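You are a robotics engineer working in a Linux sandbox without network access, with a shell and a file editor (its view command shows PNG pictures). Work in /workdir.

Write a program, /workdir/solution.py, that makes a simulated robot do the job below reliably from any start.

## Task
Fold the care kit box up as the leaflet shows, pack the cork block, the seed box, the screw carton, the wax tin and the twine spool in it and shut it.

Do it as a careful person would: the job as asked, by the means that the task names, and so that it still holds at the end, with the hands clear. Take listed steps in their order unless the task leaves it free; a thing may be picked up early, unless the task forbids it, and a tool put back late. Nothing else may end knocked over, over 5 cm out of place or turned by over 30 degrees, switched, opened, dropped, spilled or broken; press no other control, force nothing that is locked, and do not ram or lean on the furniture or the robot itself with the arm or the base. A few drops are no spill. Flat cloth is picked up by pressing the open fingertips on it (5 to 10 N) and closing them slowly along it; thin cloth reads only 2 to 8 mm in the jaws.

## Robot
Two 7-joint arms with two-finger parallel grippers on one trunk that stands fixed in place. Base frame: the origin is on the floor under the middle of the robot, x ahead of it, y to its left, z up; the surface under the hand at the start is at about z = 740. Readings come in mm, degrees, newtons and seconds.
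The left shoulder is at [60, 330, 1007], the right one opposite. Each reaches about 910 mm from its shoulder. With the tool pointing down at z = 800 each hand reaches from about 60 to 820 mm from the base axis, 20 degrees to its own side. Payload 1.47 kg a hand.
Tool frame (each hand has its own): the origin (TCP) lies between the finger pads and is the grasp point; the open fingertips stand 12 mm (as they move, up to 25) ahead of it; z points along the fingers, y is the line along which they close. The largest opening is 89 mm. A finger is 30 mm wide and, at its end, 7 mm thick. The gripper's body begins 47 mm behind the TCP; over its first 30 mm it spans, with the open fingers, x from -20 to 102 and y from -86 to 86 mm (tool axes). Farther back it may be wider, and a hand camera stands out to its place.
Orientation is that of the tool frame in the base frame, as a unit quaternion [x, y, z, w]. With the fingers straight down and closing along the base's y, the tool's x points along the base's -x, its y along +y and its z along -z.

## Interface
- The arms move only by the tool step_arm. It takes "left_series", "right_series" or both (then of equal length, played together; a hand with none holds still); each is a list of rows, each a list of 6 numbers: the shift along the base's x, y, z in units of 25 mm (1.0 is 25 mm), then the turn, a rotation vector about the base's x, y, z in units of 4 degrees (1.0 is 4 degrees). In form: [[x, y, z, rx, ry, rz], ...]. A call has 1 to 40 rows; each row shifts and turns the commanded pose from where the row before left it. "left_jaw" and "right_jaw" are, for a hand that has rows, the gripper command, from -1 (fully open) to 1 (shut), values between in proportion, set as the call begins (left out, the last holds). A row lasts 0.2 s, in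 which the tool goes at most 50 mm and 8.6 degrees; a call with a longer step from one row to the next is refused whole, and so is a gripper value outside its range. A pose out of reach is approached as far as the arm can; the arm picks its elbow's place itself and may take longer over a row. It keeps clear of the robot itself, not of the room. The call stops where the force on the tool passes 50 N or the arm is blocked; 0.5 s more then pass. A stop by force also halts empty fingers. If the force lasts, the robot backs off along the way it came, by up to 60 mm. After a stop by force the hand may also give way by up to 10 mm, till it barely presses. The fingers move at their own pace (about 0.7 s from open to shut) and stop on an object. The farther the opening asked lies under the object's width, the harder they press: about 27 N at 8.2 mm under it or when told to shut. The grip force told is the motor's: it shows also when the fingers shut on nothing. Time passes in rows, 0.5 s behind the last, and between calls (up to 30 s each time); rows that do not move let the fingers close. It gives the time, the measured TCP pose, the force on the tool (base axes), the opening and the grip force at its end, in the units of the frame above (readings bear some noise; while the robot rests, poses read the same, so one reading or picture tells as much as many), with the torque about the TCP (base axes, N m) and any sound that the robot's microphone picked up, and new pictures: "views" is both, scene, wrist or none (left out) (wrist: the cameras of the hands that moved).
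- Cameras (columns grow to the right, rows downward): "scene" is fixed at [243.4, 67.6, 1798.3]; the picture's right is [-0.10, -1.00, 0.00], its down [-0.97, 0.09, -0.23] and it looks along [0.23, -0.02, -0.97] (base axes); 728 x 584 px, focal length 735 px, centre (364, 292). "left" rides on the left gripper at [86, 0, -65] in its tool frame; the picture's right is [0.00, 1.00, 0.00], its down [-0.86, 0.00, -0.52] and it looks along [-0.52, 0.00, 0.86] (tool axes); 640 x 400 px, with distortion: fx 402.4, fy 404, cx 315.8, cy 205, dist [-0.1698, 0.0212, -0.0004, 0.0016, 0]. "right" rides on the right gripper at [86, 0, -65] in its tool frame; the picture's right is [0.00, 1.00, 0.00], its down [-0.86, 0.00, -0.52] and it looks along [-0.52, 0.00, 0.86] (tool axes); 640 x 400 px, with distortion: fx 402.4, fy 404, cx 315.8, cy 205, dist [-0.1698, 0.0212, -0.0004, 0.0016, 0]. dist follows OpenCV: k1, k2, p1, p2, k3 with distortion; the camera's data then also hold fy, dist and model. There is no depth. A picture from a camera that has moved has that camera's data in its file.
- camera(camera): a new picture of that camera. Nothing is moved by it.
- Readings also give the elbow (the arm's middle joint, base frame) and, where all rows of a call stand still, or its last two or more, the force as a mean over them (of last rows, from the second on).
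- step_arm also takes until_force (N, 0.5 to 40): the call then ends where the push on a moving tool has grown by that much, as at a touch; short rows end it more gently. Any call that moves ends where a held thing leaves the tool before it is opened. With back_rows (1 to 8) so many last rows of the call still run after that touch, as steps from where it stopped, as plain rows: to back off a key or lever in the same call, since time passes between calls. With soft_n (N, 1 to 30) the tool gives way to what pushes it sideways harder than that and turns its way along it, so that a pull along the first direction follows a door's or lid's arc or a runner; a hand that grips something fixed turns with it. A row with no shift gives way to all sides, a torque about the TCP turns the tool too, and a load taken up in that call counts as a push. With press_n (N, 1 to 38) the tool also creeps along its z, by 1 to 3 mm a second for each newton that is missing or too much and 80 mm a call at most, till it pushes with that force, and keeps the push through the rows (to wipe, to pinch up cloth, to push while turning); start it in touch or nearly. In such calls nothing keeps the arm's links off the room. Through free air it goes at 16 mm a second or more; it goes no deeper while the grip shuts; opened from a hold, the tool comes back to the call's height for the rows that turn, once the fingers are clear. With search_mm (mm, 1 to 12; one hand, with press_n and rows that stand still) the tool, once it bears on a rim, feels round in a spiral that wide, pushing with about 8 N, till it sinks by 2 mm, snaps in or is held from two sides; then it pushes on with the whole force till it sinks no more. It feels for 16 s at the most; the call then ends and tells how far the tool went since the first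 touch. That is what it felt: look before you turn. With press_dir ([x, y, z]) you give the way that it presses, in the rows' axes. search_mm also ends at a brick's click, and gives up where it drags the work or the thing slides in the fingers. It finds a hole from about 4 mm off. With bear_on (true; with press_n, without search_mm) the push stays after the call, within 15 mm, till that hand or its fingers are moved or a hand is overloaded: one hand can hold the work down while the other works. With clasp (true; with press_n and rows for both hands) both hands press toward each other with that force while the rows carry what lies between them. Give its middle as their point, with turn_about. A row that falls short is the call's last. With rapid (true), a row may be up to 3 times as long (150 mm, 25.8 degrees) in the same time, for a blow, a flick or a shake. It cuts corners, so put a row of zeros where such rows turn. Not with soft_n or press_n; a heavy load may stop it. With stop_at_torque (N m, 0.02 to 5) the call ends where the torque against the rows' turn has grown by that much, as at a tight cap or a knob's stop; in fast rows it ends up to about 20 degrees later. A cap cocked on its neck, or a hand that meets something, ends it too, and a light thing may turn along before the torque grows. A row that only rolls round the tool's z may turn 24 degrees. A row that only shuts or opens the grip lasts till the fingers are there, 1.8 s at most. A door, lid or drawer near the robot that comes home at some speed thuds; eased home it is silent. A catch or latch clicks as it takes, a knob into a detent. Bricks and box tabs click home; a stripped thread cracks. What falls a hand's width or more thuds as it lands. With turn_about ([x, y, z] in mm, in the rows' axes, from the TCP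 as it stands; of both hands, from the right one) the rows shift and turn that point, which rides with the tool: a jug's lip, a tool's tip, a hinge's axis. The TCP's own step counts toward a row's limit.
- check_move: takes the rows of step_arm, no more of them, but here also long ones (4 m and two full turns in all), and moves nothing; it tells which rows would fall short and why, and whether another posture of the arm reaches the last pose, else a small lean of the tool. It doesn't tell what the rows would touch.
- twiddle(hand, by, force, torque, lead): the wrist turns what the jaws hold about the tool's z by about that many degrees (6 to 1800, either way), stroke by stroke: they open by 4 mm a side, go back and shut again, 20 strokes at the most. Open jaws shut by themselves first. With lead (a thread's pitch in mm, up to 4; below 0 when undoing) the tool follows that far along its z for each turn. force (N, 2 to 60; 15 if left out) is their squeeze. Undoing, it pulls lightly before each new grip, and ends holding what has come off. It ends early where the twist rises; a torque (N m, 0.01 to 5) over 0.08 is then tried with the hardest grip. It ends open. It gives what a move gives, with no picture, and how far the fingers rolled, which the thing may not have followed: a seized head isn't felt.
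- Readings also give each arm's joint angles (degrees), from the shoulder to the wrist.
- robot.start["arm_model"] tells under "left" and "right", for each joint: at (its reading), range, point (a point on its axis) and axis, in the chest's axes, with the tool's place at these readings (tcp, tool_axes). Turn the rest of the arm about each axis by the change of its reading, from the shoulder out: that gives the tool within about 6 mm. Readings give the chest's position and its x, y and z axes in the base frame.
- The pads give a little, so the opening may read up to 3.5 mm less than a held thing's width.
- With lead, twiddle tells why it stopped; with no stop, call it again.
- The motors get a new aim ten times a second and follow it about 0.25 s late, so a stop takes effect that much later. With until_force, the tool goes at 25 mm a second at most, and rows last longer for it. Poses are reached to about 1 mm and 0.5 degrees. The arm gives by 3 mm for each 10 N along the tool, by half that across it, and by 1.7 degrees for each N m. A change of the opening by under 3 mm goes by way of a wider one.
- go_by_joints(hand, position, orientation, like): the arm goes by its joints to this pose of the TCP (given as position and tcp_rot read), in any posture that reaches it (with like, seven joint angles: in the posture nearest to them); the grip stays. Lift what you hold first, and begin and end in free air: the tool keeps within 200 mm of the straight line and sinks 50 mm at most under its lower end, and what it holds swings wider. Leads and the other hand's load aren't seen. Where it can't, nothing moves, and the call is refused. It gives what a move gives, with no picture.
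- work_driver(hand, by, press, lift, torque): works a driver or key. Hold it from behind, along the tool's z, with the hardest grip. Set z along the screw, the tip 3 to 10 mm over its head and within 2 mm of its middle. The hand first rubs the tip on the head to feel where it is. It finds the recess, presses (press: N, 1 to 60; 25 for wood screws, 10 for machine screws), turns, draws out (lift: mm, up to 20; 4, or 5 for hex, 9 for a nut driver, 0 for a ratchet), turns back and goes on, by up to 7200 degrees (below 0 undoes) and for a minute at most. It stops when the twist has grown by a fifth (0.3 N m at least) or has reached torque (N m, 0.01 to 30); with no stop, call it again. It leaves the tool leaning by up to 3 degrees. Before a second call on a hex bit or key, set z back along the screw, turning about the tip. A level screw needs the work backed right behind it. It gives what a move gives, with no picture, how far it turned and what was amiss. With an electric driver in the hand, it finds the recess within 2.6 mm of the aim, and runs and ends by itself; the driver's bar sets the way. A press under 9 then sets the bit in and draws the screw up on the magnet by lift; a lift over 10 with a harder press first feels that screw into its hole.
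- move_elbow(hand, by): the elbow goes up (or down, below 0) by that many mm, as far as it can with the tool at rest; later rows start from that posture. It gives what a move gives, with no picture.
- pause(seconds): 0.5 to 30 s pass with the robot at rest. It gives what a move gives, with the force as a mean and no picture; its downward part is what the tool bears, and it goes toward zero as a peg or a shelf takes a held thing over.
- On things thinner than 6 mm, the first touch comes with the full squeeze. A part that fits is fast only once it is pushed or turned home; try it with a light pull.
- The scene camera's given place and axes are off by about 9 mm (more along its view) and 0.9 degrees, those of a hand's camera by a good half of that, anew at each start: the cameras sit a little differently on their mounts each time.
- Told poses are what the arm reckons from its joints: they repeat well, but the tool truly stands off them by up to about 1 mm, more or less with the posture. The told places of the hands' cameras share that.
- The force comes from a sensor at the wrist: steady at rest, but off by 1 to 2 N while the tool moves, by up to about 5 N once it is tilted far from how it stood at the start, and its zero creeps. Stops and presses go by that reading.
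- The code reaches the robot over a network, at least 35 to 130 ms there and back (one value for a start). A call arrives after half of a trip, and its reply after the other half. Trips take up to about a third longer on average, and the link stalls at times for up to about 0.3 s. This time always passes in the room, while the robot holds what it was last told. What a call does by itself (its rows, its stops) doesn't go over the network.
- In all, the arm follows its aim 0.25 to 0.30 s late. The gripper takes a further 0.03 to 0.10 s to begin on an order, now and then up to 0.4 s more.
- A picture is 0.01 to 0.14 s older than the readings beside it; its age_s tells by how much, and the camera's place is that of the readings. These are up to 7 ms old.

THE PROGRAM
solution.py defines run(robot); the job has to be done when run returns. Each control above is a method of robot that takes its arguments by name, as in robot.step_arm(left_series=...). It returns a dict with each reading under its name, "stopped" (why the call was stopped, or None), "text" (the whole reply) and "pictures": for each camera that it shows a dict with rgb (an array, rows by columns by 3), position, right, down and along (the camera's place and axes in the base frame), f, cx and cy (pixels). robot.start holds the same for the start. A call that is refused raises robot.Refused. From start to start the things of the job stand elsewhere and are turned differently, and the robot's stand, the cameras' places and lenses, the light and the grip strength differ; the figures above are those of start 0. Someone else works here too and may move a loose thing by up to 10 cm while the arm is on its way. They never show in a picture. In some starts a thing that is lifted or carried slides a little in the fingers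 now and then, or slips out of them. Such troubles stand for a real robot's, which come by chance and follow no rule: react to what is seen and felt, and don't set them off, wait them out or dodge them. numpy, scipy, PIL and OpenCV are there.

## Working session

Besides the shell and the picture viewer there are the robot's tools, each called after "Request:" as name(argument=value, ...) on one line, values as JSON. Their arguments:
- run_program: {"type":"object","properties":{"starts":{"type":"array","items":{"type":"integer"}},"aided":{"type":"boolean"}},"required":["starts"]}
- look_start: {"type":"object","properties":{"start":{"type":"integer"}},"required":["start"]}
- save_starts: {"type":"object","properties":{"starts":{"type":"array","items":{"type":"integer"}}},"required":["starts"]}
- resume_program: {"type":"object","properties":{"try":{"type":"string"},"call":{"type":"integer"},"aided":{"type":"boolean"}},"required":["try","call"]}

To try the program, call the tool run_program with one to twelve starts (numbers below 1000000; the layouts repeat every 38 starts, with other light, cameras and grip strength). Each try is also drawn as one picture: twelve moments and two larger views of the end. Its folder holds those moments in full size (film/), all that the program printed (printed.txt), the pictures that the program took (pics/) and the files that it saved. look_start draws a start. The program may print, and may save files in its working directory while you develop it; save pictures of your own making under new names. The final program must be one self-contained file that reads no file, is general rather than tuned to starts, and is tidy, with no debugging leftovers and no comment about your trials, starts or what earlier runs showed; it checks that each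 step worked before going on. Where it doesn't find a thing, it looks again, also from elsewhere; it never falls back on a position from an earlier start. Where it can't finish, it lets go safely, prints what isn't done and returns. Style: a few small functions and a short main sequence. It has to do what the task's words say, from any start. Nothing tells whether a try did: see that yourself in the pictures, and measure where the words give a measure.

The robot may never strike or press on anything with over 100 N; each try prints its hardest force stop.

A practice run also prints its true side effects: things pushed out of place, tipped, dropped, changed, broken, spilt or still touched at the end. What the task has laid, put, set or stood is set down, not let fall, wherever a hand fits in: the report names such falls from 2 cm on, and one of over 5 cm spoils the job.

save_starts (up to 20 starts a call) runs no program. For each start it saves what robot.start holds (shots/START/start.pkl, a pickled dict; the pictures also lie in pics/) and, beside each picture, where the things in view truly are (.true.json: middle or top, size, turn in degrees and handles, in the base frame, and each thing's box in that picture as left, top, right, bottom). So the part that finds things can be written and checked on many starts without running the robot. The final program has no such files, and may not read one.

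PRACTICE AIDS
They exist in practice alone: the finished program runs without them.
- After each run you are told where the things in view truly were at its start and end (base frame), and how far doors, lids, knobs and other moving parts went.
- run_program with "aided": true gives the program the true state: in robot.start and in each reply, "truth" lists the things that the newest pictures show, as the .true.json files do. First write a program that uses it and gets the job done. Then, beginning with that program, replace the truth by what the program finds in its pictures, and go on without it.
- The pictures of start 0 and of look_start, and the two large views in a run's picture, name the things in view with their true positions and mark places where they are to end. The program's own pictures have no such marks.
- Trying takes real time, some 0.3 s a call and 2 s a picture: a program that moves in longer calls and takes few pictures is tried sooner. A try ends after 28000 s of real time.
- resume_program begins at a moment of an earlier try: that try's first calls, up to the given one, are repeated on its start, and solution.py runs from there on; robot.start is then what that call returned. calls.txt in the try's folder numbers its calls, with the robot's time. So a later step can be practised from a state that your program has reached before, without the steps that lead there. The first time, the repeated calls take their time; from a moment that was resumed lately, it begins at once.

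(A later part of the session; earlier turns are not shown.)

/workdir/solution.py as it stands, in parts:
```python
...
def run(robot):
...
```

```bash
cd /workdir; cat my/lib.py; cat my/cam.py
```

```text
import numpy as np
from scipy.spatial.transform import Rotation as Rot
np.set_printoptions(precision=1,suppress=True,linewidth=200)
def unit(v):
    v=np.array(v,float);return v/np.linalg.norm(v)
def frame(z,x):
    z=unit(z);x=np.array(x,float);x=unit(x-z*(x@z))
    return np.c_[x,np.cross(z,x),z]
def rot(axis,deg): return Rot.from_rotvec(unit(axis)*np.radians(deg)).as_matrix()
def rotvec(M): return np.degrees(Rot.from_matrix(M).as_rotvec())
class Kin:
    def __init__(s,m,chest=(0,0,1007)):
        s.at=np.array(m['at']);s.rng=np.array(m['range']);s.pt=np.array(m['point'])+chest
        s.ax=np.array([unit(a) for a in m['axis']]);s.tcp=np.array(m['tcp'])+chest
        s.R=Rot.from_matrix(np.array(m['tool_axes']).T).as_matrix()
    def fk(s,q):
        Ms=Rot.from_rotvec(s.ax*np.radians(q-s.at)[:,None]).as_matrix()
        R=np.eye(3);t=np.zeros(3);P=np.zeros((7,3));A=np.zeros((7,3))
        for i in range(7):
            P[i]=R@s.pt[i]+t;A[i]=R@s.ax[i]
            t=t+R@(s.pt[i]-Ms[i]@s.pt[i]);R=R@Ms[i]
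        return R@s.tcp+t,R@s.R,P,A
    def ik(s,p,R,q,it=60,margin=3,pull=0.1):
        q=np.array(q,float)
        for k in range(it):
            p0,R0,P,A=s.fk(q)
            e=np.r_[p-p0,200*np.radians(rotvec(R@R0.T))]
            if np.linalg.norm(e)<.3 and k>3: break
            J=np.vstack([np.cross(A,p0-P).T,200*A.T])
            Ji=J.T@np.linalg.inv(J@J.T+100*np.eye(6))
            d=np.degrees(Ji@e)
            if k<it-10:
                n=np.zeros(7);n[2]=-q[2]*pull;d+=(np.eye(7)-Ji@J)@n
            d*=min(1,15/max(abs(d).max(),1e-9))
            q=np.clip(q+d,s.rng[:,0]+margin,s.rng[:,1]-margin)
        return q,np.linalg.norm(e)
    def solve(s,p,R):
        best=None
        for j7 in (0,-130,130):
            az=np.degrees(np.arctan2(p[1]-s.pt[0][1],p[0]-s.pt[0][0]))*s.ax[0][2]
            q,e=s.ik(p,R,[az,30,0,90,0,60,j7])
            if best is None or e<best[1]-.5: best=(q,e)
            if e<1: break
        return best
class Bot:
    def __init__(s,robot):
        s.robot=robot;s.r=robot.start;s.n=0
        s.cmd={h:s.pose(h) for h in ('left','right')}
        if 'arm_model' in robot.start: s.kin={h:Kin(robot.start['arm_model'][h]) for h in ('left','right')}
        s.truth={};s.take(s.r)
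    def pose(s,h): return np.array(s.r[h+'_position']),Rot.from_quat(s.r[h+'_tcp_rot']).as_matrix()
    def force(s,h): return np.array(s.r.get(h+'_mean force',s.r[h+'_contact_force']))
    def take(s,r):
        if 'left_position' in r: s.r=r
        t=r.get('truth')
        if t:
            for x in (t['things'] if isinstance(t,dict) else t): s.truth[x['name'].replace('care kit box ','')]=dict(x,t=r.get('t') or s.r['t'])
        for l in r['text'].split('\n'):
            if any(w in l for w in ('reach','sound','short','click','thud','stopp','heard')): print('   !',l[:260])
        return r
    def call(s,name,**kw):
        s.n+=1
        return s.take(getattr(s.robot,name)(**kw))
    def joints(s,h,p,R,like=None):
        if like is None:
            like,e=s.kin[h].solve(np.array(p,float),R);print('like',like,e)
        s.call('go_by_joints',hand=h,position=[float(x) for x in p],orientation=Rot.from_matrix(R).as_quat().tolist(),like=[float(x) for x in like])
        s.cmd[h]=s.pose(h)
    def move(s,left=None,right=None,mm=35,deg=7,jaw=None,rest=0,base='meas',**kw):
        paths={h:([w] if isinstance(w,tuple) else w) for h,w in (('left',left),('right',right)) if w is not None}
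        cur={h:(s.pose(h) if base=='meas' else s.cmd[h]) for h in paths};rows={h:[] for h in paths}
        for k in range(max(map(len,paths.values()))):
            d={}
            for h,w in paths.items():
                p,R=w[min(k,len(w)-1)];p=np.array(p,float);d[h]=(p-cur[h][0],rotvec(R@cur[h][1].T));cur[h]=(p,R)
            n=max(1,int(np.ceil(max(max(np.linalg.norm(a)/mm,np.linalg.norm(b)/deg) for a,b in d.values()))))
            for h,(a,b) in d.items(): rows[h]+=[np.r_[a/25/n,b/4/n].tolist()]*n
        for h in rows: rows[h]+=[[0]*6]*rest
        N=len(next(iter(rows.values())))
        for i in range(0,N,40):
            a={h+'_series':rows[h][i:i+40] for h in rows}
            if jaw is not None and i==0:
                for h in rows:
                    j=jaw.get(h) if isinstance(jaw,dict) else jaw
                    if j is not None: a[h+'_jaw']=float(j)
            k2=dict(kw)
            if i+40<N: k2.pop('views',None)
            s.call('step_arm',**a,**k2)
            if s.r['stopped'] and 'left the tool' in s.r['stopped']:
                return s.move(**{h:cur[h] for h in rows},mm=mm,deg=deg,rest=rest,**kw)
            if s.r['stopped']: print('   stopped:',s.r['stopped']);break
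        for h in rows: s.cmd[h]=s.pose(h) if s.r['stopped'] else cur[h]
        return s.r
    def still(s,h,n=2,jaw=None,**kw):
        if jaw is not None: kw[h+'_jaw']=float(jaw)
        return s.call('step_arm',**{h+'_series':[[0]*6]*n},**kw)
    def look(s,c='scene'): return s.call('camera',camera=c)
    def angles(s):
        return {k:v['now'] for k,v in s.truth.items() if 'now' in v and abs(v['now'])>.4}
class Frame:
    def __init__(s,o,yaw): s.o=np.array([o[0],o[1],740.]);s.yaw=yaw;s.M=rot([0,0,1],yaw)
    def __call__(s,p,R): return (s.o+s.M@np.array(p,float),s.M@R)
    def inv(s,p): return s.M.T@(np.array(p)-s.o)
def true_box(b):
    t=b.truth['care kit box'];return Frame(t['centre'],t['yaw']+90)
def show(b,B,h,tag=''):
    print(b.n,tag,h,B.inv(b.pose(h)[0]),'F',B.M.T@b.force(h),'gap',b.r[h+'_finger_gap'],'t',b.r['t'])
def state(b,tag='',c='scene'):
    b.look(c);t=b.truth['care kit box'];print(b.n,tag,'BOX',t['centre'],t['yaw'],t['tilt'],b.angles())
TIP=24.5
DOWN=[0,0,-1]
OUT={'left':frame(DOWN,[0,1,0]),'right':frame(DOWN,[0,-1,0])}
def nudge(b,h,d,n=1,rest=2,**kw):
    d=np.array(d,float)
    return b.call('step_arm',**{h+'_series':[np.r_[d/25/n,0,0,0].tolist()]*n+[[0]*6]*rest},**kw)
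def true_box(b):
    t=b.truth['care kit box'];yaw=t['yaw']+90
    return Frame(t['centre'],yaw)
SH={'left':np.array([60,330,0.]),'right':np.array([60,-330,0.])}
def hold(b,B,h,u,v,R=None,n=35,bias=(0,0),w0=90):
    R=OUT[h] if R is None else R
    b.move(**{h:[B([u,v,w0],R),B([u,v,33],R)]},jaw=1)
    d=unit((SH[h]-b.pose(h)[0])*[1,1,0])*.33+B.M@[bias[0],bias[1],0]+DOWN
    b.still(h,9,press_n=n,bear_on=True,press_dir=unit(d).tolist());show(b,B,h,'hold')
def arc_rows(D,L,a0,a1,n):
    A=np.radians(np.linspace(a0,a1,n+1))
    return [np.r_[(D*L*(np.cos(a0)-np.cos(a1))+[0,0,L*(np.sin(a1)-np.sin(a0))])/25,0,0,0].tolist() for a0,a1 in zip(A[:-1],A[1:])]
def lift(b,B,h,edge,d,L,R,N,top=45,end=75,z=TIP-1,half=15,n=9):
    d=np.array([d[0],d[1],0.]);p=np.array([edge[0],edge[1],0.])-d*(half+4)
    b.move(**{h:[B(p+[0,0,90],R),B(p+[0,0,z+6],R)]},jaw=1)
    b.move(**{h:B(p+[0,0,z],R)},mm=3,rest=1);show(b,B,h,'low')
    D=B.M@d
    b.call('step_arm',**{h+'_series':[[0]*6]*7+arc_rows(D,L,0,top,n)},press_n=N,press_dir=D.tolist());show(b,B,h,'lifted')
    if end>top:
        b.call('step_arm',**{h+'_series':arc_rows(D,L,top+3,end,5)});show(b,B,h,'lifted2')
def side(b,B,h):
    s=1 if h=='left' else -1;R=OUT[h]
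    lift(b,B,h,(0,s*145),(0,-s),43.5,R,15)
    def P(th,w):
        a=np.radians(th)
        r=43.5 if th<=90 else (w-1.35)/np.sin(a)
        return B([0,s*(101.5+r*np.cos(a)+1.35*np.sin(a)+15),TIP+w],R)
    b.move(**{h:[B([0,s*150,72],R),B([0,s*164,60],R),B([0,s*164,TIP+4],R)]},mm=20);state(b)
    b.move(**{h:[P(25,4),P(40,13),P(60,24),P(90,29),P(112,28),P(135,25.5)]},mm=8,rest=25);show(b,B,h,'over')
    b.move(**{h:[P(100,28),P(50,28)]},mm=20)
def ear(b,B,h,f,top=152,w=11,wait=15):
    s=1 if h=='left' else -1;R=OUT[h]
    def P(ph,r=38,off=0):
        a=np.radians(ph);d=np.array([f*np.cos(a),-s*np.sin(a)]);n=np.array([f*np.sin(a),s*np.cos(a)])
        c=np.array([f*70.8,s*103])+d*r+n*(1.35+off)+[n[0]/max(abs(n[0]),.5)*9,n[1]/max(abs(n[1]),.5)*15]
        return [c[0],c[1],TIP+w]
    p=P(0,off=18)
    b.move(**{h:[B([p[0],p[1],60],R),B(p,R)]},mm=25)
    b.move(**{h:[B(P(a),R) for a in np.linspace(0,top,11)]},mm=12,rest=wait);show(b,B,h,'ear')
    p=P(top,off=6)
    b.move(**{h:[B(p,R),B([p[0],p[1],90],R)]},mm=25)
def ztip(gap): return 25-13*((gap-12)/77)**2
def jaw_for(gap): return 1-2*gap/89
def strad(B,h,tip,alpha,gap,v):
    "pose with the inner (+u) finger's pad tip at tip=(u,w), leaning by alpha"
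    a=np.radians(alpha);z=np.array([np.sin(a),0,-np.cos(a)]);y=np.array([np.cos(a),0,np.sin(a)])
    R=frame(z,OUT[h][:,0])
    return B(np.array([tip[0],v,tip[1]])-z*ztip(gap)-y*gap/2,R)
def brief(b,tag='',c='scene'):
    for cc in c.split(): b.look(cc)
    t=b.truth['care kit box'];print(b.n,tag,t['centre'],t['yaw'],t['tilt'],' '.join('%s=%.0f%s'%(''.join(w[0] for w in k.split()),v,'?'*(b.r['t']-b.truth[k]['t']>.6)) for k,v in b.angles().items() if not(SKIP and any(w in k for w in SKIP))))
def outer(B,h,tip,alpha,gap,v):
    a=np.radians(alpha);z=np.array([np.sin(a),0,-np.cos(a)]);y=np.array([np.cos(a),0,np.sin(a)])
    return B(np.array([tip[0],v,tip[1]])-z*ztip(gap)+y*gap/2,frame(z,OUT[h][:,0]))
def press_arc(b,B,h,d,L,a0,a1,n,N,wait=6):
    D=B.M@[d[0],d[1],0]
    b.call('step_arm',**{h+'_series':[[0]*6]*wait+arc_rows(D,L,a0,a1,n)},press_n=N,press_dir=D.tolist());show(b,B,h,'lifted')
def side(b,B,h,top=150):
    s=1 if h=='left' else -1;R=OUT[h]
    lift(b,B,h,(0,s*145),(0,-s),43.5,R,15)
    def P(th,w):
        a=np.radians(th)
        r=43.5 if th<=90 else (w-1.35)/np.sin(a)
        return B([0,s*(101.5+r*np.cos(a)+1.35*np.sin(a)+15),TIP+w],R)
    def Q(th,r=36):
        a=np.radians(th)
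        return B([0,s*(101.5+r*np.cos(a)+1.35*np.sin(a)+15),TIP+1.35+r*np.sin(a)-1.35*np.cos(a)-1],R)
    b.move(**{h:[B([0,s*150,72],R),B([0,s*164,60],R),B([0,s*164,TIP+4],R)]},mm=20)
    b.move(**{h:[P(25,4),P(40,13),P(60,24),P(90,29),P(112,28),Q(135),Q(top)]},mm=9,rest=25);show(b,B,h,'over');brief(b,'',h)
    b.move(**{h:[Q(135),P(100,28),P(50,28)]},mm=20)
def ear(b,B,h,f,top=152,w=11,wait=12):
    s=1 if h=='left' else -1;R=OUT[h]
    def P(ph,r=38,off=0):
        a=np.radians(ph);d=np.array([f*np.cos(a),-s*np.sin(a)]);n=np.array([f*np.sin(a),s*np.cos(a)])
        c=np.array([f*70.8,s*103])+d*r+n*(1.35+off)+[n[0]/max(abs(n[0]),.5)*9,n[1]/max(abs(n[1]),.5)*15]
        return [c[0],c[1],TIP+w]
    p=P(-5,off=18)
    b.move(**{h:[B([p[0],p[1],60],R),B(p,R)]},mm=25)
    b.move(**{h:[B(P(a),R) for a in np.linspace(0,top,11)]},mm=12,rest=wait);brief(b,'ear',h)
    p=P(78,off=3)
    b.move(**{h:[B(P(a),R) for a in np.linspace(top-18,95,3)]+[B(p,R),B([p[0],p[1],90],R)]},mm=25);brief(b,'ear off',h)
def fold(b,B,h,hinge,out,L,R,N,top,wait=25):
    o=np.array([out[0],out[1],0.]);c=np.array([hinge[0],hinge[1],0.])
    lift(b,B,h,c+o*L,-o,L,R,N);brief(b,'lifted',h)
    def P(th,r,dw=0):
        a=np.radians(th)
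        return B(c+o*(r*np.cos(a)+1.35*np.sin(a)+15)+[0,0,TIP+1.35+r*np.sin(a)-1.35*np.cos(a)+dw],R)
    W=lambda d,w:B(c+o*(d+15)+[0,0,TIP+w],R)
    b.move(**{h:[W(L*.8,L+4),W(L+4,L-8),W(L+4,4)]},mm=20)
    b.move(**{h:[P(25,L,-14),P(40,L,-14),P(60,L,-14)]+[P(a,L*.75,-1) for a in np.linspace(90,top,5)]},mm=9,rest=wait);show(b,B,h,'over');brief(b,'',h)
    b.move(**{h:[P(a,L*.75,2) for a in np.linspace(top,95,4)[1:]]+[P(60,L,-8),W(L*.6,70)]},mm=20);brief(b,'rest',h)
SKIP=()
def uw(a): a=np.radians(a);return np.array([np.cos(a),0,np.sin(a)])
def lidpt(bw,l,s,d=0): return np.array([74,0,1.35])+43.3*uw(bw)+s*uw(bw+l)+d*uw(bw+l+90)
import json,cv2,numpy as np
def load(f):
    c=json.load(open(f[:-4]+'.json')); c={k:(np.array(v) if isinstance(v,list) else v) for k,v in c.items()}
    c['rgb']=cv2.imread(f)[:,:,::-1].copy(); return c
def project(c,P):
    d=np.asarray(P,float)-c['position']
    z=d@c['along'];x=d@c['right']/z;y=d@c['down']/z
    if 'dist' in c:
        k1,k2,p1,p2,k3=c['dist'];r=np.minimum(x*x+y*y,1.6);s=1+k1*r+k2*r*r+k3*r**3
        x,y=x*s+2*p1*x*y+p2*(r+2*x*x),y*s+p1*(r+2*y*y)+2*p2*x*y
    return np.stack([c['cx']+c['f']*x,c['cy']+c.get('fy',c['f'])*y],-1)
def ortho(c,o,yaw,xr,yr,z,s):
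    a=np.radians(yaw);U=np.array([np.cos(a),np.sin(a),0]);V=np.array([-np.sin(a),np.cos(a),0])
    u=np.arange(xr[1],xr[0],-1/s);v=np.arange(yr[1],yr[0],-1/s)
    P=np.array([o[0],o[1],z])+u[:,None,None]*U+v[None,:,None]*V
    q=project(c,P).astype(np.float32)
    return cv2.remap(c['rgb'],q[...,0],q[...,1],cv2.INTER_CUBIC)
def grid(im,xr,yr,s,step=10):
    im=im.copy();g=im.copy()
    for u in range(int(np.ceil(xr[0]/step))*step,int(xr[1]),step):
        y=int(round((xr[1]-u)*s));cv2.line(g,(0,y),(im.shape[1],y),(0,0,255) if u%50 else (255,0,0),1)
        if u%20==0: cv2.putText(im,str(u),(0,y+4),0,.4,(255,255,255),1);cv2.putText(g,str(u),(0,y+4),0,.4,(255,255,255),1)
    for v in range(int(np.ceil(yr[0]/step))*step,int(yr[1]),step):
        x=int(round((yr[1]-v)*s));cv2.line(g,(x,0),(x,im.shape[0]),(0,0,255) if v%50 else (255,0,0),1)
        if v%20==0: cv2.putText(im,str(v),(x-10,12),0,.4,(255,255,255),1);cv2.putText(g,str(v),(x-10,12),0,.4,(255,255,255),1)
    return cv2.addWeighted(im,.75,g,.25,0)
```

```bash
cd /workdir; for r in 020 024 025 026 027 042 043 045; do echo "=== $r"; d=$(ls -d runs/${r}_*); python3 - "$d/solution.py" <<'E'
import sys
s=open(sys.argv[1]).read()
i=s.rfind('def run(')
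# print trailing part after lib
lib=open('/workdir/my/lib.py').read().split('\n')
L=s.split('\n')
k=0
while k<len(L) and k<len(lib) and L[k]==lib[k]: k+=1
out=[l for l in L[k:] if l not in lib or l.startswith('    b.') or l.startswith('def run')]
print('\n'.join(L[k:]) if len(L)-k<70 else '\n'.join(out))
E
done
```

```text
=== 020
            for x in (t['things'] if isinstance(t,dict) else t): s.truth[x['name'].replace('care kit box ','')]=dict(x,t=r.get('t'))
    b.look(c);t=b.truth['care kit box'];print(b.n,tag,'BOX',t['centre'],t['yaw'],t['tilt'],b.angles())
    b.move(**{h:[B([u,v,w0],R),B([u,v,33],R)]},jaw=1)
    b.still(h,9,press_n=n,bear_on=True,press_dir=unit(d).tolist());show(b,B,h,'hold')
    b.move(**{h:[B(p+[0,0,90],R),B(p+[0,0,z+6],R)]},jaw=1)
    b.move(**{h:B(p+[0,0,z],R)},mm=3,rest=1);show(b,B,h,'low')
    b.call('step_arm',**{h+'_series':[[0]*6]*7+arc_rows(D,L,0,top,n)},press_n=N,press_dir=D.tolist());show(b,B,h,'lifted')
    b.move(**{h:[B([0,s*150,72],R),B([0,s*164,60],R),B([0,s*164,TIP+4],R)]},mm=20);state(b)
    b.move(**{h:[P(25,4),P(40,13),P(60,24),P(90,29),P(112,28),P(135,25.5)]},mm=8,rest=25);show(b,B,h,'over')
    b.move(**{h:[P(100,28),P(50,28)]},mm=20)
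    b.move(**{h:[B([p[0],p[1],60],R),B(p,R)]},mm=25)
    b.move(**{h:[B(P(a),R) for a in np.linspace(0,top,11)]},mm=12,rest=wait);show(b,B,h,'ear')
    b.move(**{h:[B(p,R),B([p[0],p[1],90],R)]},mm=25)
    b.look(c);t=b.truth['care kit box'];print(b.n,tag,t['centre'],t['yaw'],t['tilt'],' '.join('%s=%.0f'%(''.join(w[0] for w in k.split()),v) for k,v in b.angles().items()))
    b.call('step_arm',**{h+'_series':[[0]*6]*wait+arc_rows(D,L,a0,a1,n)},press_n=N,press_dir=D.tolist());show(b,B,h,'lifted')
    b.move(**{h:[B([0,s*150,72],R),B([0,s*164,60],R),B([0,s*164,TIP+4],R)]},mm=20)
    b.move(**{h:[P(25,4),P(40,13),P(60,24),P(90,29),P(112,28),Q(135),Q(top)]},mm=9,rest=25);show(b,B,h,'over');brief(b,'',h)
    b.move(**{h:[Q(135),P(100,28),P(50,28)]},mm=20)
    b.move(**{h:[B([p[0],p[1],60],R),B(p,R)]},mm=25)
    b.move(**{h:[B(P(a),R) for a in np.linspace(0,top,11)]},mm=12,rest=wait);brief(b,'ear',h)
    b.move(**{h:[B(P(a),R) for a in np.linspace(top-18,95,3)]+[B(p,R),B([p[0],p[1],90],R)]},mm=25);brief(b,'ear off',h)
def run(robot):
    b=Bot(robot);state(b);B=true_box(b);R=OUT['right'];L=OUT['left'];F=frame(DOWN,[1,0,0])
    b.move(right=B([0,-175,90],R),jaw=1)
    hold(b,B,'left',0,40,bias=(0,-.15))
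    side(b,B,'right')
    b.move(right=B([0,-150,90],R),left=B([0,40,90],L))
    b.move(right=B([0,-50,90],R),left=B([0,165,90],L));brief(b);B=true_box(b)
    hold(b,B,'right',0,-50,bias=(0,.15))
    side(b,B,'left');brief(b);B=true_box(b)
    ear(b,B,'left',-1)
    b.move(left=B([100,140,90],L))
    ear(b,B,'left',1)
    b.move(right=B([0,-50,90],R));b.move(right=B([-100,-140,90],R),left=B([0,65,90],L));brief(b);B=true_box(b)
    hold(b,B,'left',20,70,bias=(-.15,0))
    ear(b,B,'right',-1)
    b.move(right=B([100,-140,90],R))
    ear(b,B,'right',1)
    b.move(right=[B([0,-100,100],R),B([-183,-40,90],F)]);brief(b);B=true_box(b)
    lift(b,B,'right',(-164,-25),(1,0),90,F,10,top=45,end=0,n=12)
    P=lambda u,w:B([u-15,-25,w+TIP],F)
    b.move(right=[P(-118,66),P(-100,60),P(-84,42),P(-76,35)],mm=8,rest=4);show(b,B,'right');brief(b)
    O=lambda u,w,a=0,v=-70:outer(B,'right',(u,w),a,89,v)
    b.move(right=[P(-100,45),P(-125,75)],mm=20)
    b.move(right=[O(-128,80)],jaw=-1)
    b.move(right=[O(-128,4)],mm=12);brief(b)
    press_arc(b,B,'right',(1,0),43,11,50,9,14)
    b.move(right=[O(-92,30)],mm=6)
    b.move(right=[O(-76,30)],mm=6);show(b,B,'right');brief(b)
=== 024
            for x in (t['things'] if isinstance(t,dict) else t): s.truth[x['name'].replace('care kit box ','')]=dict(x,t=r.get('t'))
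    b.look(c);t=b.truth['care kit box'];print(b.n,tag,'BOX',t['centre'],t['yaw'],t['tilt'],b.angles())
    b.move(**{h:[B([u,v,w0],R),B([u,v,33],R)]},jaw=1)
    b.still(h,9,press_n=n,bear_on=True,press_dir=unit(d).tolist());show(b,B,h,'hold')
    b.move(**{h:[B(p+[0,0,90],R),B(p+[0,0,z+6],R)]},jaw=1)
    b.move(**{h:B(p+[0,0,z],R)},mm=3,rest=1);show(b,B,h,'low')
    b.call('step_arm',**{h+'_series':[[0]*6]*7+arc_rows(D,L,0,top,n)},press_n=N,press_dir=D.tolist());show(b,B,h,'lifted')
    b.move(**{h:[B([0,s*150,72],R),B([0,s*164,60],R),B([0,s*164,TIP+4],R)]},mm=20);state(b)
    b.move(**{h:[P(25,4),P(40,13),P(60,24),P(90,29),P(112,28),P(135,25.5)]},mm=8,rest=25);show(b,B,h,'over')
    b.move(**{h:[P(100,28),P(50,28)]},mm=20)
    b.move(**{h:[B([p[0],p[1],60],R),B(p,R)]},mm=25)
    b.move(**{h:[B(P(a),R) for a in np.linspace(0,top,11)]},mm=12,rest=wait);show(b,B,h,'ear')
    b.move(**{h:[B(p,R),B([p[0],p[1],90],R)]},mm=25)
    b.look(c);t=b.truth['care kit box'];print(b.n,tag,t['centre'],t['yaw'],t['tilt'],' '.join('%s=%.0f'%(''.join(w[0] for w in k.split()),v) for k,v in b.angles().items()))
    b.call('step_arm',**{h+'_series':[[0]*6]*wait+arc_rows(D,L,a0,a1,n)},press_n=N,press_dir=D.tolist());show(b,B,h,'lifted')
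    b.move(**{h:[B([0,s*150,72],R),B([0,s*164,60],R),B([0,s*164,TIP+4],R)]},mm=20)
    b.move(**{h:[P(25,4),P(40,13),P(60,24),P(90,29),P(112,28),Q(135),Q(top)]},mm=9,rest=25);show(b,B,h,'over');brief(b,'',h)
    b.move(**{h:[Q(135),P(100,28),P(50,28)]},mm=20)
    b.move(**{h:[B([p[0],p[1],60],R),B(p,R)]},mm=25)
    b.move(**{h:[B(P(a),R) for a in np.linspace(0,top,11)]},mm=12,rest=wait);brief(b,'ear',h)
    b.move(**{h:[B(P(a),R) for a in np.linspace(top-18,95,3)]+[B(p,R),B([p[0],p[1],90],R)]},mm=25);brief(b,'ear off',h)
def run(robot):
    b=Bot(robot);brief(b);B=true_box(b);R=OUT['right'];L=OUT['left'];F=frame(DOWN,[1,0,0])
    b.move(left=B([20,70,50],L));hold(b,B,'left',48,72,bias=(-.15,0),w0=50);brief(b);B=true_box(b)
    O=lambda u,w,v=-54:outer(B,'right',(u,w),0,64,v)
    b.move(right=outer(B,'right',(-142,20),0,89,-54));b.move(right=outer(B,'right',(-129,12),0,64,-54),jaw=jaw_for(64))
    b.move(right=O(-125,2));brief(b)
    press_arc(b,B,'right',(1,0),43,11,50,9,10);brief(b)
    b.move(right=[O(-92,30),O(-77,26)],mm=6);show(b,B,'right');brief(b)
    b.move(right=O(-78,12),mm=8);show(b,B,'right');brief(b)
    b.move(right=O(-78,3),mm=8);show(b,B,'right');brief(b)
    b.still('right',6,press_n=20,bear_on=True,press_dir=unit([-.25,-.05,-1]).tolist());show(b,B,'right');brief(b)
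    b.move(left=[B([48,75,110],L)]);brief(b);B=true_box(b)
    g=38;O=lambda u,w,v=77:outer(B,'left',(u,w),0,g,v)
    b.move(left=[O(-82,100,100),O(-82,75)],jaw=jaw_for(g))
    for w in (40,25,14,5):
        b.move(left=O(-82,w),mm=5,rest=1);show(b,B,'left');brief(b,'','left')
        if b.force('left')[2]>25: return
    for g in (30,22,14,4):
        b.move(left=outer(B,'left',(-77,5),0,max(g,12),77),jaw=jaw_for(g),rest=3);show(b,B,'left');brief(b,'','left')
    show(b,B,'right')
    b.still('left',4,jaw=jaw_for(30));b.move(left=B([-65,72,100],L));V=frame([0,-.6,-.8],[0,1,0]);b.move(left=B([-50,150,100],V));brief(b,'','left')
=== 025
            for x in (t['things'] if isinstance(t,dict) else t): s.truth[x['name'].replace('care kit box ','')]=dict(x,t=r.get('t'))
    b.look(c);t=b.truth['care kit box'];print(b.n,tag,'BOX',t['centre'],t['yaw'],t['tilt'],b.angles())
    b.move(**{h:[B([u,v,w0],R),B([u,v,33],R)]},jaw=1)
    b.still(h,9,press_n=n,bear_on=True,press_dir=unit(d).tolist());show(b,B,h,'hold')
    b.move(**{h:[B(p+[0,0,90],R),B(p+[0,0,z+6],R)]},jaw=1)
    b.move(**{h:B(p+[0,0,z],R)},mm=3,rest=1);show(b,B,h,'low')
    b.call('step_arm',**{h+'_series':[[0]*6]*7+arc_rows(D,L,0,top,n)},press_n=N,press_dir=D.tolist());show(b,B,h,'lifted')
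    b.move(**{h:[B([0,s*150,72],R),B([0,s*164,60],R),B([0,s*164,TIP+4],R)]},mm=20);state(b)
    b.move(**{h:[P(25,4),P(40,13),P(60,24),P(90,29),P(112,28),P(135,25.5)]},mm=8,rest=25);show(b,B,h,'over')
    b.move(**{h:[P(100,28),P(50,28)]},mm=20)
    b.move(**{h:[B([p[0],p[1],60],R),B(p,R)]},mm=25)
    b.move(**{h:[B(P(a),R) for a in np.linspace(0,top,11)]},mm=12,rest=wait);show(b,B,h,'ear')
    b.move(**{h:[B(p,R),B([p[0],p[1],90],R)]},mm=25)
    b.look(c);t=b.truth['care kit box'];print(b.n,tag,t['centre'],t['yaw'],t['tilt'],' '.join('%s=%.0f'%(''.join(w[0] for w in k.split()),v) for k,v in b.angles().items()))
    b.call('step_arm',**{h+'_series':[[0]*6]*wait+arc_rows(D,L,a0,a1,n)},press_n=N,press_dir=D.tolist());show(b,B,h,'lifted')
    b.move(**{h:[B([0,s*150,72],R),B([0,s*164,60],R),B([0,s*164,TIP+4],R)]},mm=20)
    b.move(**{h:[P(25,4),P(40,13),P(60,24),P(90,29),P(112,28),Q(135),Q(top)]},mm=9,rest=25);show(b,B,h,'over');brief(b,'',h)
    b.move(**{h:[Q(135),P(100,28),P(50,28)]},mm=20)
    b.move(**{h:[B([p[0],p[1],60],R),B(p,R)]},mm=25)
    b.move(**{h:[B(P(a),R) for a in np.linspace(0,top,11)]},mm=12,rest=wait);brief(b,'ear',h)
    b.move(**{h:[B(P(a),R) for a in np.linspace(top-18,95,3)]+[B(p,R),B([p[0],p[1],90],R)]},mm=25);brief(b,'ear off',h)
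def run(robot):
    b=Bot(robot);brief(b);B=true_box(b);R=OUT['right'];L=OUT['left'];F=frame(DOWN,[1,0,0])
    g=46;O=lambda u,w,v=77:outer(B,'left',(u,w),0,g,v)
    b.move(left=[O(-82,100,100),O(-82,75)],jaw=jaw_for(g))
    b.move(left=[O(-82,30),O(-82,10)],mm=6);show(b,B,'left');brief(b,'','left')
    b.move(left=O(-82,3),mm=3,rest=1);show(b,B,'left');brief(b,'','left')
    b.move(left=O(-89,3.3),mm=3,rest=1);show(b,B,'left');brief(b,'','left')
    g=26;b.move(left=O(-78,3.5),jaw=jaw_for(g),rest=3);show(b,B,'left');brief(b,'','left')
    g=20;b.move(left=O(-77,4),jaw=1,rest=3);show(b,B,'left');brief(b,'','left')
    if b.r['left_finger_gap']>14:
        for a in (4,8,12):
            b.move(left=outer(B,'left',(-77,4),a,20,77),rest=3);show(b,B,'left');brief(b,'','left')
    show(b,B,'right')
=== 026
            for x in (t['things'] if isinstance(t,dict) else t): s.truth[x['name'].replace('care kit box ','')]=dict(x,t=r.get('t'))
    b.look(c);t=b.truth['care kit box'];print(b.n,tag,'BOX',t['centre'],t['yaw'],t['tilt'],b.angles())
    b.move(**{h:[B([u,v,w0],R),B([u,v,33],R)]},jaw=1)
    b.still(h,9,press_n=n,bear_on=True,press_dir=unit(d).tolist());show(b,B,h,'hold')
    b.move(**{h:[B(p+[0,0,90],R),B(p+[0,0,z+6],R)]},jaw=1)
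    b.move(**{h:B(p+[0,0,z],R)},mm=3,rest=1);show(b,B,h,'low')
    b.call('step_arm',**{h+'_series':[[0]*6]*7+arc_rows(D,L,0,top,n)},press_n=N,press_dir=D.tolist());show(b,B,h,'lifted')
    b.move(**{h:[B([0,s*150,72],R),B([0,s*164,60],R),B([0,s*164,TIP+4],R)]},mm=20);state(b)
    b.move(**{h:[P(25,4),P(40,13),P(60,24),P(90,29),P(112,28),P(135,25.5)]},mm=8,rest=25);show(b,B,h,'over')
    b.move(**{h:[P(100,28),P(50,28)]},mm=20)
    b.move(**{h:[B([p[0],p[1],60],R),B(p,R)]},mm=25)
    b.move(**{h:[B(P(a),R) for a in np.linspace(0,top,11)]},mm=12,rest=wait);show(b,B,h,'ear')
    b.move(**{h:[B(p,R),B([p[0],p[1],90],R)]},mm=25)
    b.look(c);t=b.truth['care kit box'];print(b.n,tag,t['centre'],t['yaw'],t['tilt'],' '.join('%s=%.0f'%(''.join(w[0] for w in k.split()),v) for k,v in b.angles().items()))
    b.call('step_arm',**{h+'_series':[[0]*6]*wait+arc_rows(D,L,a0,a1,n)},press_n=N,press_dir=D.tolist());show(b,B,h,'lifted')
    b.move(**{h:[B([0,s*150,72],R),B([0,s*164,60],R),B([0,s*164,TIP+4],R)]},mm=20)
    b.move(**{h:[P(25,4),P(40,13),P(60,24),P(90,29),P(112,28),Q(135),Q(top)]},mm=9,rest=25);show(b,B,h,'over');brief(b,'',h)
    b.move(**{h:[Q(135),P(100,28),P(50,28)]},mm=20)
    b.move(**{h:[B([p[0],p[1],60],R),B(p,R)]},mm=25)
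    b.move(**{h:[B(P(a),R) for a in np.linspace(0,top,11)]},mm=12,rest=wait);brief(b,'ear',h)
    b.move(**{h:[B(P(a),R) for a in np.linspace(top-18,95,3)]+[B(p,R),B([p[0],p[1],90],R)]},mm=25);brief(b,'ear off',h)
def run(robot):
    b=Bot(robot);brief(b);B=true_box(b);R=OUT['right'];L=OUT['left'];F=frame(DOWN,[1,0,0])
    for a in (6,0):
        b.move(left=outer(B,'left',(-75.4,4),a,10,77),rest=3);show(b,B,'left');brief(b,'','left');print(b.r['text'][-300:])
    b.still('left',4,jaw=jaw_for(30));show(b,B,'left');brief(b)
    b.move(left=B([-70,77,100],L));V=frame([0,-.6,-.8],[0,1,0]);b.move(left=B([-50,150,100],V));brief(b,'','left')
    b.move(right=[outer(B,'right',(-84,5),0,64,-54),outer(B,'right',(-84,70),0,64,-54)]);brief(b,'','left')
    b.move(right=B([-50,-200,150],R),left=B([-50,200,150],L));brief(b)
=== 027
            for x in (t['things'] if isinstance(t,dict) else t): s.truth[x['name'].replace('care kit box ','')]=dict(x,t=r.get('t'))
    b.look(c);t=b.truth['care kit box'];print(b.n,tag,'BOX',t['centre'],t['yaw'],t['tilt'],b.angles())
    b.move(**{h:[B([u,v,w0],R),B([u,v,33],R)]},jaw=1)
    b.still(h,9,press_n=n,bear_on=True,press_dir=unit(d).tolist());show(b,B,h,'hold')
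    b.move(**{h:[B(p+[0,0,90],R),B(p+[0,0,z+6],R)]},jaw=1)
    b.move(**{h:B(p+[0,0,z],R)},mm=3,rest=1);show(b,B,h,'low')
    b.call('step_arm',**{h+'_series':[[0]*6]*7+arc_rows(D,L,0,top,n)},press_n=N,press_dir=D.tolist());show(b,B,h,'lifted')
    b.move(**{h:[B([0,s*150,72],R),B([0,s*164,60],R),B([0,s*164,TIP+4],R)]},mm=20);state(b)
    b.move(**{h:[P(25,4),P(40,13),P(60,24),P(90,29),P(112,28),P(135,25.5)]},mm=8,rest=25);show(b,B,h,'over')
    b.move(**{h:[P(100,28),P(50,28)]},mm=20)
    b.move(**{h:[B([p[0],p[1],60],R),B(p,R)]},mm=25)
    b.move(**{h:[B(P(a),R) for a in np.linspace(0,top,11)]},mm=12,rest=wait);show(b,B,h,'ear')
    b.move(**{h:[B(p,R),B([p[0],p[1],90],R)]},mm=25)
    b.look(c);t=b.truth['care kit box'];print(b.n,tag,t['centre'],t['yaw'],t['tilt'],' '.join('%s=%.0f'%(''.join(w[0] for w in k.split()),v) for k,v in b.angles().items()))
    b.call('step_arm',**{h+'_series':[[0]*6]*wait+arc_rows(D,L,a0,a1,n)},press_n=N,press_dir=D.tolist());show(b,B,h,'lifted')
    b.move(**{h:[B([0,s*150,72],R),B([0,s*164,60],R),B([0,s*164,TIP+4],R)]},mm=20)
    b.move(**{h:[P(25,4),P(40,13),P(60,24),P(90,29),P(112,28),Q(135),Q(top)]},mm=9,rest=25);show(b,B,h,'over');brief(b,'',h)
    b.move(**{h:[Q(135),P(100,28),P(50,28)]},mm=20)
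    b.move(**{h:[B([p[0],p[1],60],R),B(p,R)]},mm=25)
    b.move(**{h:[B(P(a),R) for a in np.linspace(0,top,11)]},mm=12,rest=wait);brief(b,'ear',h)
    b.move(**{h:[B(P(a),R) for a in np.linspace(top-18,95,3)]+[B(p,R),B([p[0],p[1],90],R)]},mm=25);brief(b,'ear off',h)
    b.move(**{h:[W(L*.8,L+4),W(L+4,L-8),W(L+4,4)]},mm=20)
    b.move(**{h:[P(25,L,-14),P(40,L,-14),P(60,L,-14)]+[P(a,L*.75,-1) for a in np.linspace(90,top,5)]},mm=9,rest=wait);show(b,B,h,'over');brief(b,'',h)
    b.move(**{h:[P(a,L*.75,2) for a in np.linspace(top,95,4)[1:]]+[P(60,L,-8),W(L*.6,70)]},mm=20);brief(b,'rest',h)
def run(robot):
    b=Bot(robot);brief(b);B=true_box(b);R=OUT['right'];L=OUT['left'];F=frame(DOWN,[1,0,0])
    b.move(right=[B([-70,0,110],R),B([-70,0,45],R)],jaw=jaw_for(35));b.still('right',4,jaw=1);show(b,B,'right')
    B2=Frame((410,-180),0);b.move(right=B2([-70,0,45],R),mm=12,deg=3,rest=1);b.still('right',4,jaw=jaw_for(35))
    b.move(right=[B2([-70,0,100],R),B2([100,-150,110],R)]);brief(b);B=true_box(b)
    b.move(left=B([150,60,110],L),right=B([198,-150,100],R),jaw=1)
    hold(b,B,'left',160,30,bias=(0,-.15))
    fold(b,B,'right',(198,-96.3),(0,-1),35.2,R,15,140)
    b.move(left=B([160,30,90],L));b.move(left=B([198,160,90],L),right=B([170,-30,90],R));brief(b);B=true_box(b)
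    hold(b,B,'right',170,-30,bias=(0,.15))
    fold(b,B,'left',(198,96.3),(0,1),35.2,L,15,140)
    b.move(right=B([170,-30,90],R));b.move(right=[B([250,-60,100],R),B([310,-30,90],F)],left=B([150,60,90],L));brief(b);B=true_box(b)
    hold(b,B,'left',150,50,bias=(.15,0))
    fold(b,B,'right',(256,-30),(1,0),35,F,20,176)
    b.move(left=B([150,50,110],L));brief(b)
    print({k:(v.get('pivot'),v.get('centre')) for k,v in b.truth.items() if 'lid' in k or 'back wall' in k})
=== 042
SKIP=('side','front','top','inner','ear')
def over(b,B,h,hinge,out,L,R,top,wait=25):
    o=np.array([out[0],out[1],0.]);c=np.array([hinge[0],hinge[1],0.])
    def P(th,r,dw=0):
        a=np.radians(th)
        return B(c+o*(r*np.cos(a)+1.35*np.sin(a)+15)+[0,0,TIP+1.35+r*np.sin(a)-1.35*np.cos(a)+dw],R)
    W=lambda d,w:B(c+o*(d+15)+[0,0,TIP+w],R)
    b.move(**{h:[W(25,60),W(25,20)]},mm=20)
    b.move(**{h:[P(a,L*.75,-1) for a in np.linspace(90,top,5)]},mm=9,rest=wait)
    b.move(**{h:[P(a,L*.75,2) for a in np.linspace(top,95,4)[1:]]+[P(60,L,-8),W(L*.6,70)]},mm=20);brief(b,'rest',h)
def run(robot):
    import pickle
    b=Bot(robot);brief(b);B=true_box(b);R=OUT['right'];L=OUT['left'];F=frame(DOWN,[1,0,0])
    m=pickle.load(open('/workdir/shots/4/start.pkl','rb'))['arm_model'];b.kin={h:Kin(m[h]) for h in m if h in ('left','right')}
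    over(b,B,'left',(198,96.3),(0,1),35.2,L,154)
    b.move(right=B([170,-30,90],R));b.move(right=B([198,-150,100],R),left=B([160,45,90],L));brief(b);B=true_box(b)
    hold(b,B,'left',160,45,bias=(.1,-.1))
    over(b,B,'right',(198,-96.3),(0,-1),35.2,R,154)
    b.move(right=[B([250,-100,100],R),B([310,-30,90],F)]);brief(b);B=true_box(b)
    fold(b,B,'right',(256,-40),(1,0),35,F,20,108,wait=2)
    b.move(left=B([150,50,110],L),right=B([256,-50,110],R));brief(b);B=true_box(b)
    b.move(left=[B([-69,70,110],L),B([-69,70,45],L)],jaw=jaw_for(35));b.still('left',4,jaw=1)
    def G(bw,l,f=92,d=36):
        return B(lidpt(bw,l,138.7)+d*uw(bw+l+f)+[0,-50,0],frame(-uw(bw+l+f),[0,-1,0]))
    b.move(right=[G(0,0,90,d=90),G(0,0,90)],jaw=jaw_for(60));b.still('right',4,jaw=1);show(b,B,'right')
    b.move(right=[G(10,0,85),G(20,0,78),G(30,0,72),G(40,-3,68),G(50,-4,68),G(60,-5,68)],mm=14,deg=4,rest=10);brief(b)
    b.move(right=[G(40,0,65),G(25,0,65)],mm=14,deg=4);b.still('right',4,jaw=jaw_for(35));b.move(right=G(25,0,65,d=80));brief(b)
    P=lambda u,w:B([u+15,-40,w+TIP],F)
    b.move(right=[P(230,170),P(272,130),P(270,40)],jaw=1)
    A=lambda a,r=176,dw=-18:P(74+r*np.cos(np.radians(a)),r*np.sin(np.radians(a))+dw)
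    b.move(right=[A(a) for a in (22,30,40,50)]+[P(150,125),P(110,140),P(70,142),P(30,135)],mm=12,rest=5);brief(b)
    b.move(right=[P(110,145),P(200,130),P(250,170)],mm=25);brief(b)
    B=Frame([480,-170],0)
    b.move(left=B([-69,70,45],L),right=B([230,-60,170],F),mm=12,deg=2);b.still('left',4,jaw=jaw_for(35));b.move(left=[B([-69,70,130],L),B([-90,120,190],L)]);brief(b);B=true_box(b)
    S=rot([0,1,0],-20)@frame(DOWN,[-1,0,0])
    b.joints('left',*B([-130,60,190],S))
    b.move(left=[B([-115,0,100],S),B([-100,0,35],S),B([-94,0,35],S)],jaw=-1);brief(b)
    if np.linalg.norm(B.inv(b.pose('left')[0])-[-94,0,35])>4: return
    P=lambda u,w:B([u+15,0,w+TIP],F)
    b.move(right=[P(225,140),P(222,85)],jaw=1)
    b.move(right=[P(u,w) for u,w in ((195,95),(150,122),(110,130),(70,125),(40,110))],mm=12);show(b,B,'right');brief(b)
    b.move(right=[P(u,w) for u,w in ((20,90),(6,72))],mm=12);show(b,B,'right');brief(b)
    if b.truth['lid']['now']>85: return
    b.move(left=[B([-100,0,59],S),B([-82,0,59],S)],mm=8);show(b,B,'left');brief(b)
    for u,w in ((3,62),(2,56)):
        b.move(right=P(u,w),mm=6);show(b,B,'right');brief(b)
    b.move(left=[B([-97,0,59],S),B([-96,0,35],S)],mm=8);brief(b)
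    for u,w in ((1,48),(0,44),(0,41)):
        b.move(right=P(u,w),mm=6);show(b,B,'right');brief(b)
        if b.r['stopped'] or b.force('right')[2]>20: break
    b.call('pause',seconds=8);brief(b)
    b.move(right=[P(0,50)],mm=3);brief(b)
    b.move(right=[P(0,70)],mm=8);brief(b)
    b.move(right=[P(0,150)],mm=12);brief(b,'','scene right')
    b.call('pause',seconds=10);brief(b,'','scene right')

=== 043
SKIP=('side','front','top','inner','ear')
def run(robot):
    import pickle
    b=Bot(robot);brief(b);B=true_box(b);R=OUT['right'];L=OUT['left'];F=frame(DOWN,[1,0,0])
    m=pickle.load(open('/workdir/shots/4/start.pkl','rb'))['arm_model'];b.kin={h:Kin(m[h]) for h in m if h in ('left','right')}
    b.move(left=[B([-70,70,110],L),B([-70,70,45],L)],jaw=jaw_for(35));b.still('left',4,jaw=1)
    b.move(right=[B([266,-50,90],R),B([266,-50,36],R)],jaw=jaw_for(60));show(b,B,'right')
    b.move(right=B([258,-50,36],R),jaw=jaw_for(20),rest=2)
    b.move(right=B([256,-50,36],R),jaw=1,rest=3);show(b,B,'right');brief(b)
    p0=B.inv(b.pose('right')[0])-[256,0,1.35]
    def G(a,back=0,pull=3,d=0):
        M=rot([0,1,0],back-a);return B(np.array([74,0,1.35])+(182+pull)*uw(a)+M@(p0+[0,0,d]),M@R)
    b.move(right=[G(a,a*.4) for a in (5,15,30,45,55)],mm=14,deg=4,rest=10);show(b,B,'right');brief(b)
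    b.move(right=[G(40,22),G(25,22)],mm=14,deg=4);b.still('right',4,jaw=jaw_for(45));b.move(right=G(25,22,d=45));brief(b)
    P=lambda u,w:B([u+15,-40,w+TIP],F)
    b.move(right=[P(230,170),P(278,130),P(276,40)],jaw=1)
    A=lambda a,r=176,dw=-18:P(74+r*np.cos(np.radians(a)),r*np.sin(np.radians(a))+dw)
    b.move(right=[P(255,45)]+[A(a) for a in (26,32,40,50)]+[P(150,125),P(110,140),P(70,142),P(30,135)],mm=12,rest=5);brief(b)
    b.move(right=[P(110,145),P(200,130),P(250,170)],mm=25);brief(b)
    if b.truth['lid']['now']>25: return
    B=Frame([480,-170],0)
    b.move(left=B([-70,70,45],L),right=B([240,-60,170],F),mm=12,deg=2);b.still('left',4,jaw=jaw_for(35));b.move(left=[B([-69,70,130],L),B([-90,120,190],L)]);brief(b);B=true_box(b)
    S=rot([0,1,0],-20)@frame(DOWN,[-1,0,0])
    b.joints('left',*B([-130,60,190],S))
    b.move(left=[B([-115,0,100],S),B([-100,0,35],S),B([-94,0,35],S)],jaw=-1);brief(b)
    if np.linalg.norm(B.inv(b.pose('left')[0])-[-94,0,35])>4: return
    P=lambda u,w:B([u+15,0,w+TIP],F)
    b.move(right=[P(228,140),P(225,85)],jaw=1)
    b.move(right=[P(u,w) for u,w in ((195,95),(150,122),(110,130),(70,125),(40,110))],mm=12);show(b,B,'right');brief(b)
    b.move(right=[P(u,w) for u,w in ((20,90),(6,72))],mm=12);show(b,B,'right');brief(b)
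    if b.truth['lid']['now']>85: return
    b.move(left=[B([-102,0,59],S),B([-82,0,59],S)],mm=8);show(b,B,'left');brief(b)
    for u,w in ((3,62),(2,56)):
        b.move(right=P(u,w),mm=6);show(b,B,'right');brief(b)
    b.move(left=[B([-97,0,59],S),B([-98,0,35],S)],mm=8);brief(b)
    for u,w in ((1,48),(0,44),(0,41)):
        b.move(right=P(u,w),mm=6);show(b,B,'right');brief(b)
        if b.r['stopped'] or b.force('right')[2]>20: break
    b.call('pause',seconds=8);brief(b)
    b.move(right=[P(0,50)],mm=3);brief(b)
    b.move(right=[P(0,70)],mm=8);brief(b)
    b.move(right=[P(0,150)],mm=12);brief(b,'','scene right')
    b.call('pause',seconds=10);brief(b,'','scene right')

=== 045
SKIP=('side','front','top','inner','ear')
def run(robot):
    import pickle
    b=Bot(robot);brief(b);B=true_box(b);R=OUT['right'];L=OUT['left'];F=frame(DOWN,[1,0,0])
    m=pickle.load(open('/workdir/shots/4/start.pkl','rb'))['arm_model'];b.kin={h:Kin(m[h]) for h in m if h in ('left','right')}
    p0=B.inv(b.pose('right')[0])-[256,0,1.35]
    def G(a,back=0,pull=3,d=0):
        M=rot([0,1,0],back-a);return B(np.array([74,0,1.35])+(182+pull)*uw(a)+M@(p0+[0,0,d]),M@R)
    b.move(right=[G(0,-14,0),G(0,-30,0)],deg=4,rest=15);brief(b,'','right')
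    b.move(right=[G(a,a*.4) for a in (5,15,30,45,55)],mm=14,deg=4,rest=10);show(b,B,'right');brief(b)
    b.move(right=[G(40,22),G(25,22)],mm=14,deg=4);b.still('right',4,jaw=jaw_for(45));b.move(right=G(25,22,d=45));brief(b)
    P=lambda u,w:B([u+15,-40,w+TIP],F)
    b.move(right=[P(230,170),P(278,130),P(276,40)],jaw=1)
    A=lambda a,r=176,dw=-18:P(74+r*np.cos(np.radians(a)),r*np.sin(np.radians(a))+dw)
    b.move(right=[P(255,45)]+[A(a) for a in (26,32,40,50)]+[P(150,125),P(110,140),P(70,142),P(30,135)],mm=12,rest=5);brief(b)
    b.move(right=[P(110,145),P(200,130),P(250,170)],mm=25);brief(b)
    if b.truth['lid']['now']>25: return
    B=Frame([480,-170],0)
    b.move(left=B([-70,70,45],L),right=B([240,-60,170],F),mm=12,deg=2);b.still('left',4,jaw=jaw_for(35));b.move(left=[B([-69,70,130],L),B([-90,120,190],L)]);brief(b);B=true_box(b)
    S=rot([0,1,0],-20)@frame(DOWN,[-1,0,0]);T=rot([0,1,0],-8)@frame(DOWN,[-1,0,0])
    b.joints('left',*B([-130,60,190],S))
    b.move(left=[B([-115,0,100],S),B([-100,0,35],S),B([-94,0,35],S)],jaw=-1);brief(b)
    if np.linalg.norm(B.inv(b.pose('left')[0])-[-94,0,35])>4: return
    P=lambda u,w:B([u+15,0,w+TIP],F)
    Lp=lambda l,r:P(*lidpt(90.5,l,r,-1.35)[::2])
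    b.move(right=[P(228,140),P(225,85)],jaw=1)
    b.move(right=[P(u,w) for u,w in ((195,95),(150,122),(110,130),(70,125))]+[Lp(25,70),Lp(45,57),Lp(58,57),Lp(70,57)],mm=10);show(b,B,'right');brief(b)
    if b.truth['lid']['now']>80: return
    def C(c,S=T): return B(np.array(c,float)-S[:,2]*12+S[:,0]*15,S)
    def K(l,f): return C(lidpt(90.5,l,138.7)+35*uw(90.5+l+f)+[-1,0,-4])
    b.move(left=[C([-92,0,35],S),C([-90,0,62]),K(70,64)],mm=10);show(b,B,'left');brief(b)
    for f in (75,88,102):
        b.move(left=K(70,f),mm=4);show(b,B,'left');brief(b)
    b.move(right=Lp(76,57),left=C([-63,0,48.5]),mm=2);show(b,B,'right');brief(b)
    b.move(right=Lp(83,57),mm=3);show(b,B,'right');brief(b)
    if b.force('right')[2]>12: return
    b.move(left=[C([-95,0,55],S)],mm=8);brief(b)
    for l in (89,93,97):
        b.move(right=Lp(l,57),mm=6);show(b,B,'right');brief(b)
        if b.r['stopped'] or b.force('right')[2]>15: break
    b.call('pause',seconds=8);brief(b)
    b.move(right=[Lp(85,57)],mm=3);brief(b)
    b.move(right=[P(17,70)],mm=8);brief(b)
    b.move(right=[P(17,150)],mm=12);brief(b,'','scene right')
    b.call('pause',seconds=10);brief(b,'','scene right')
```

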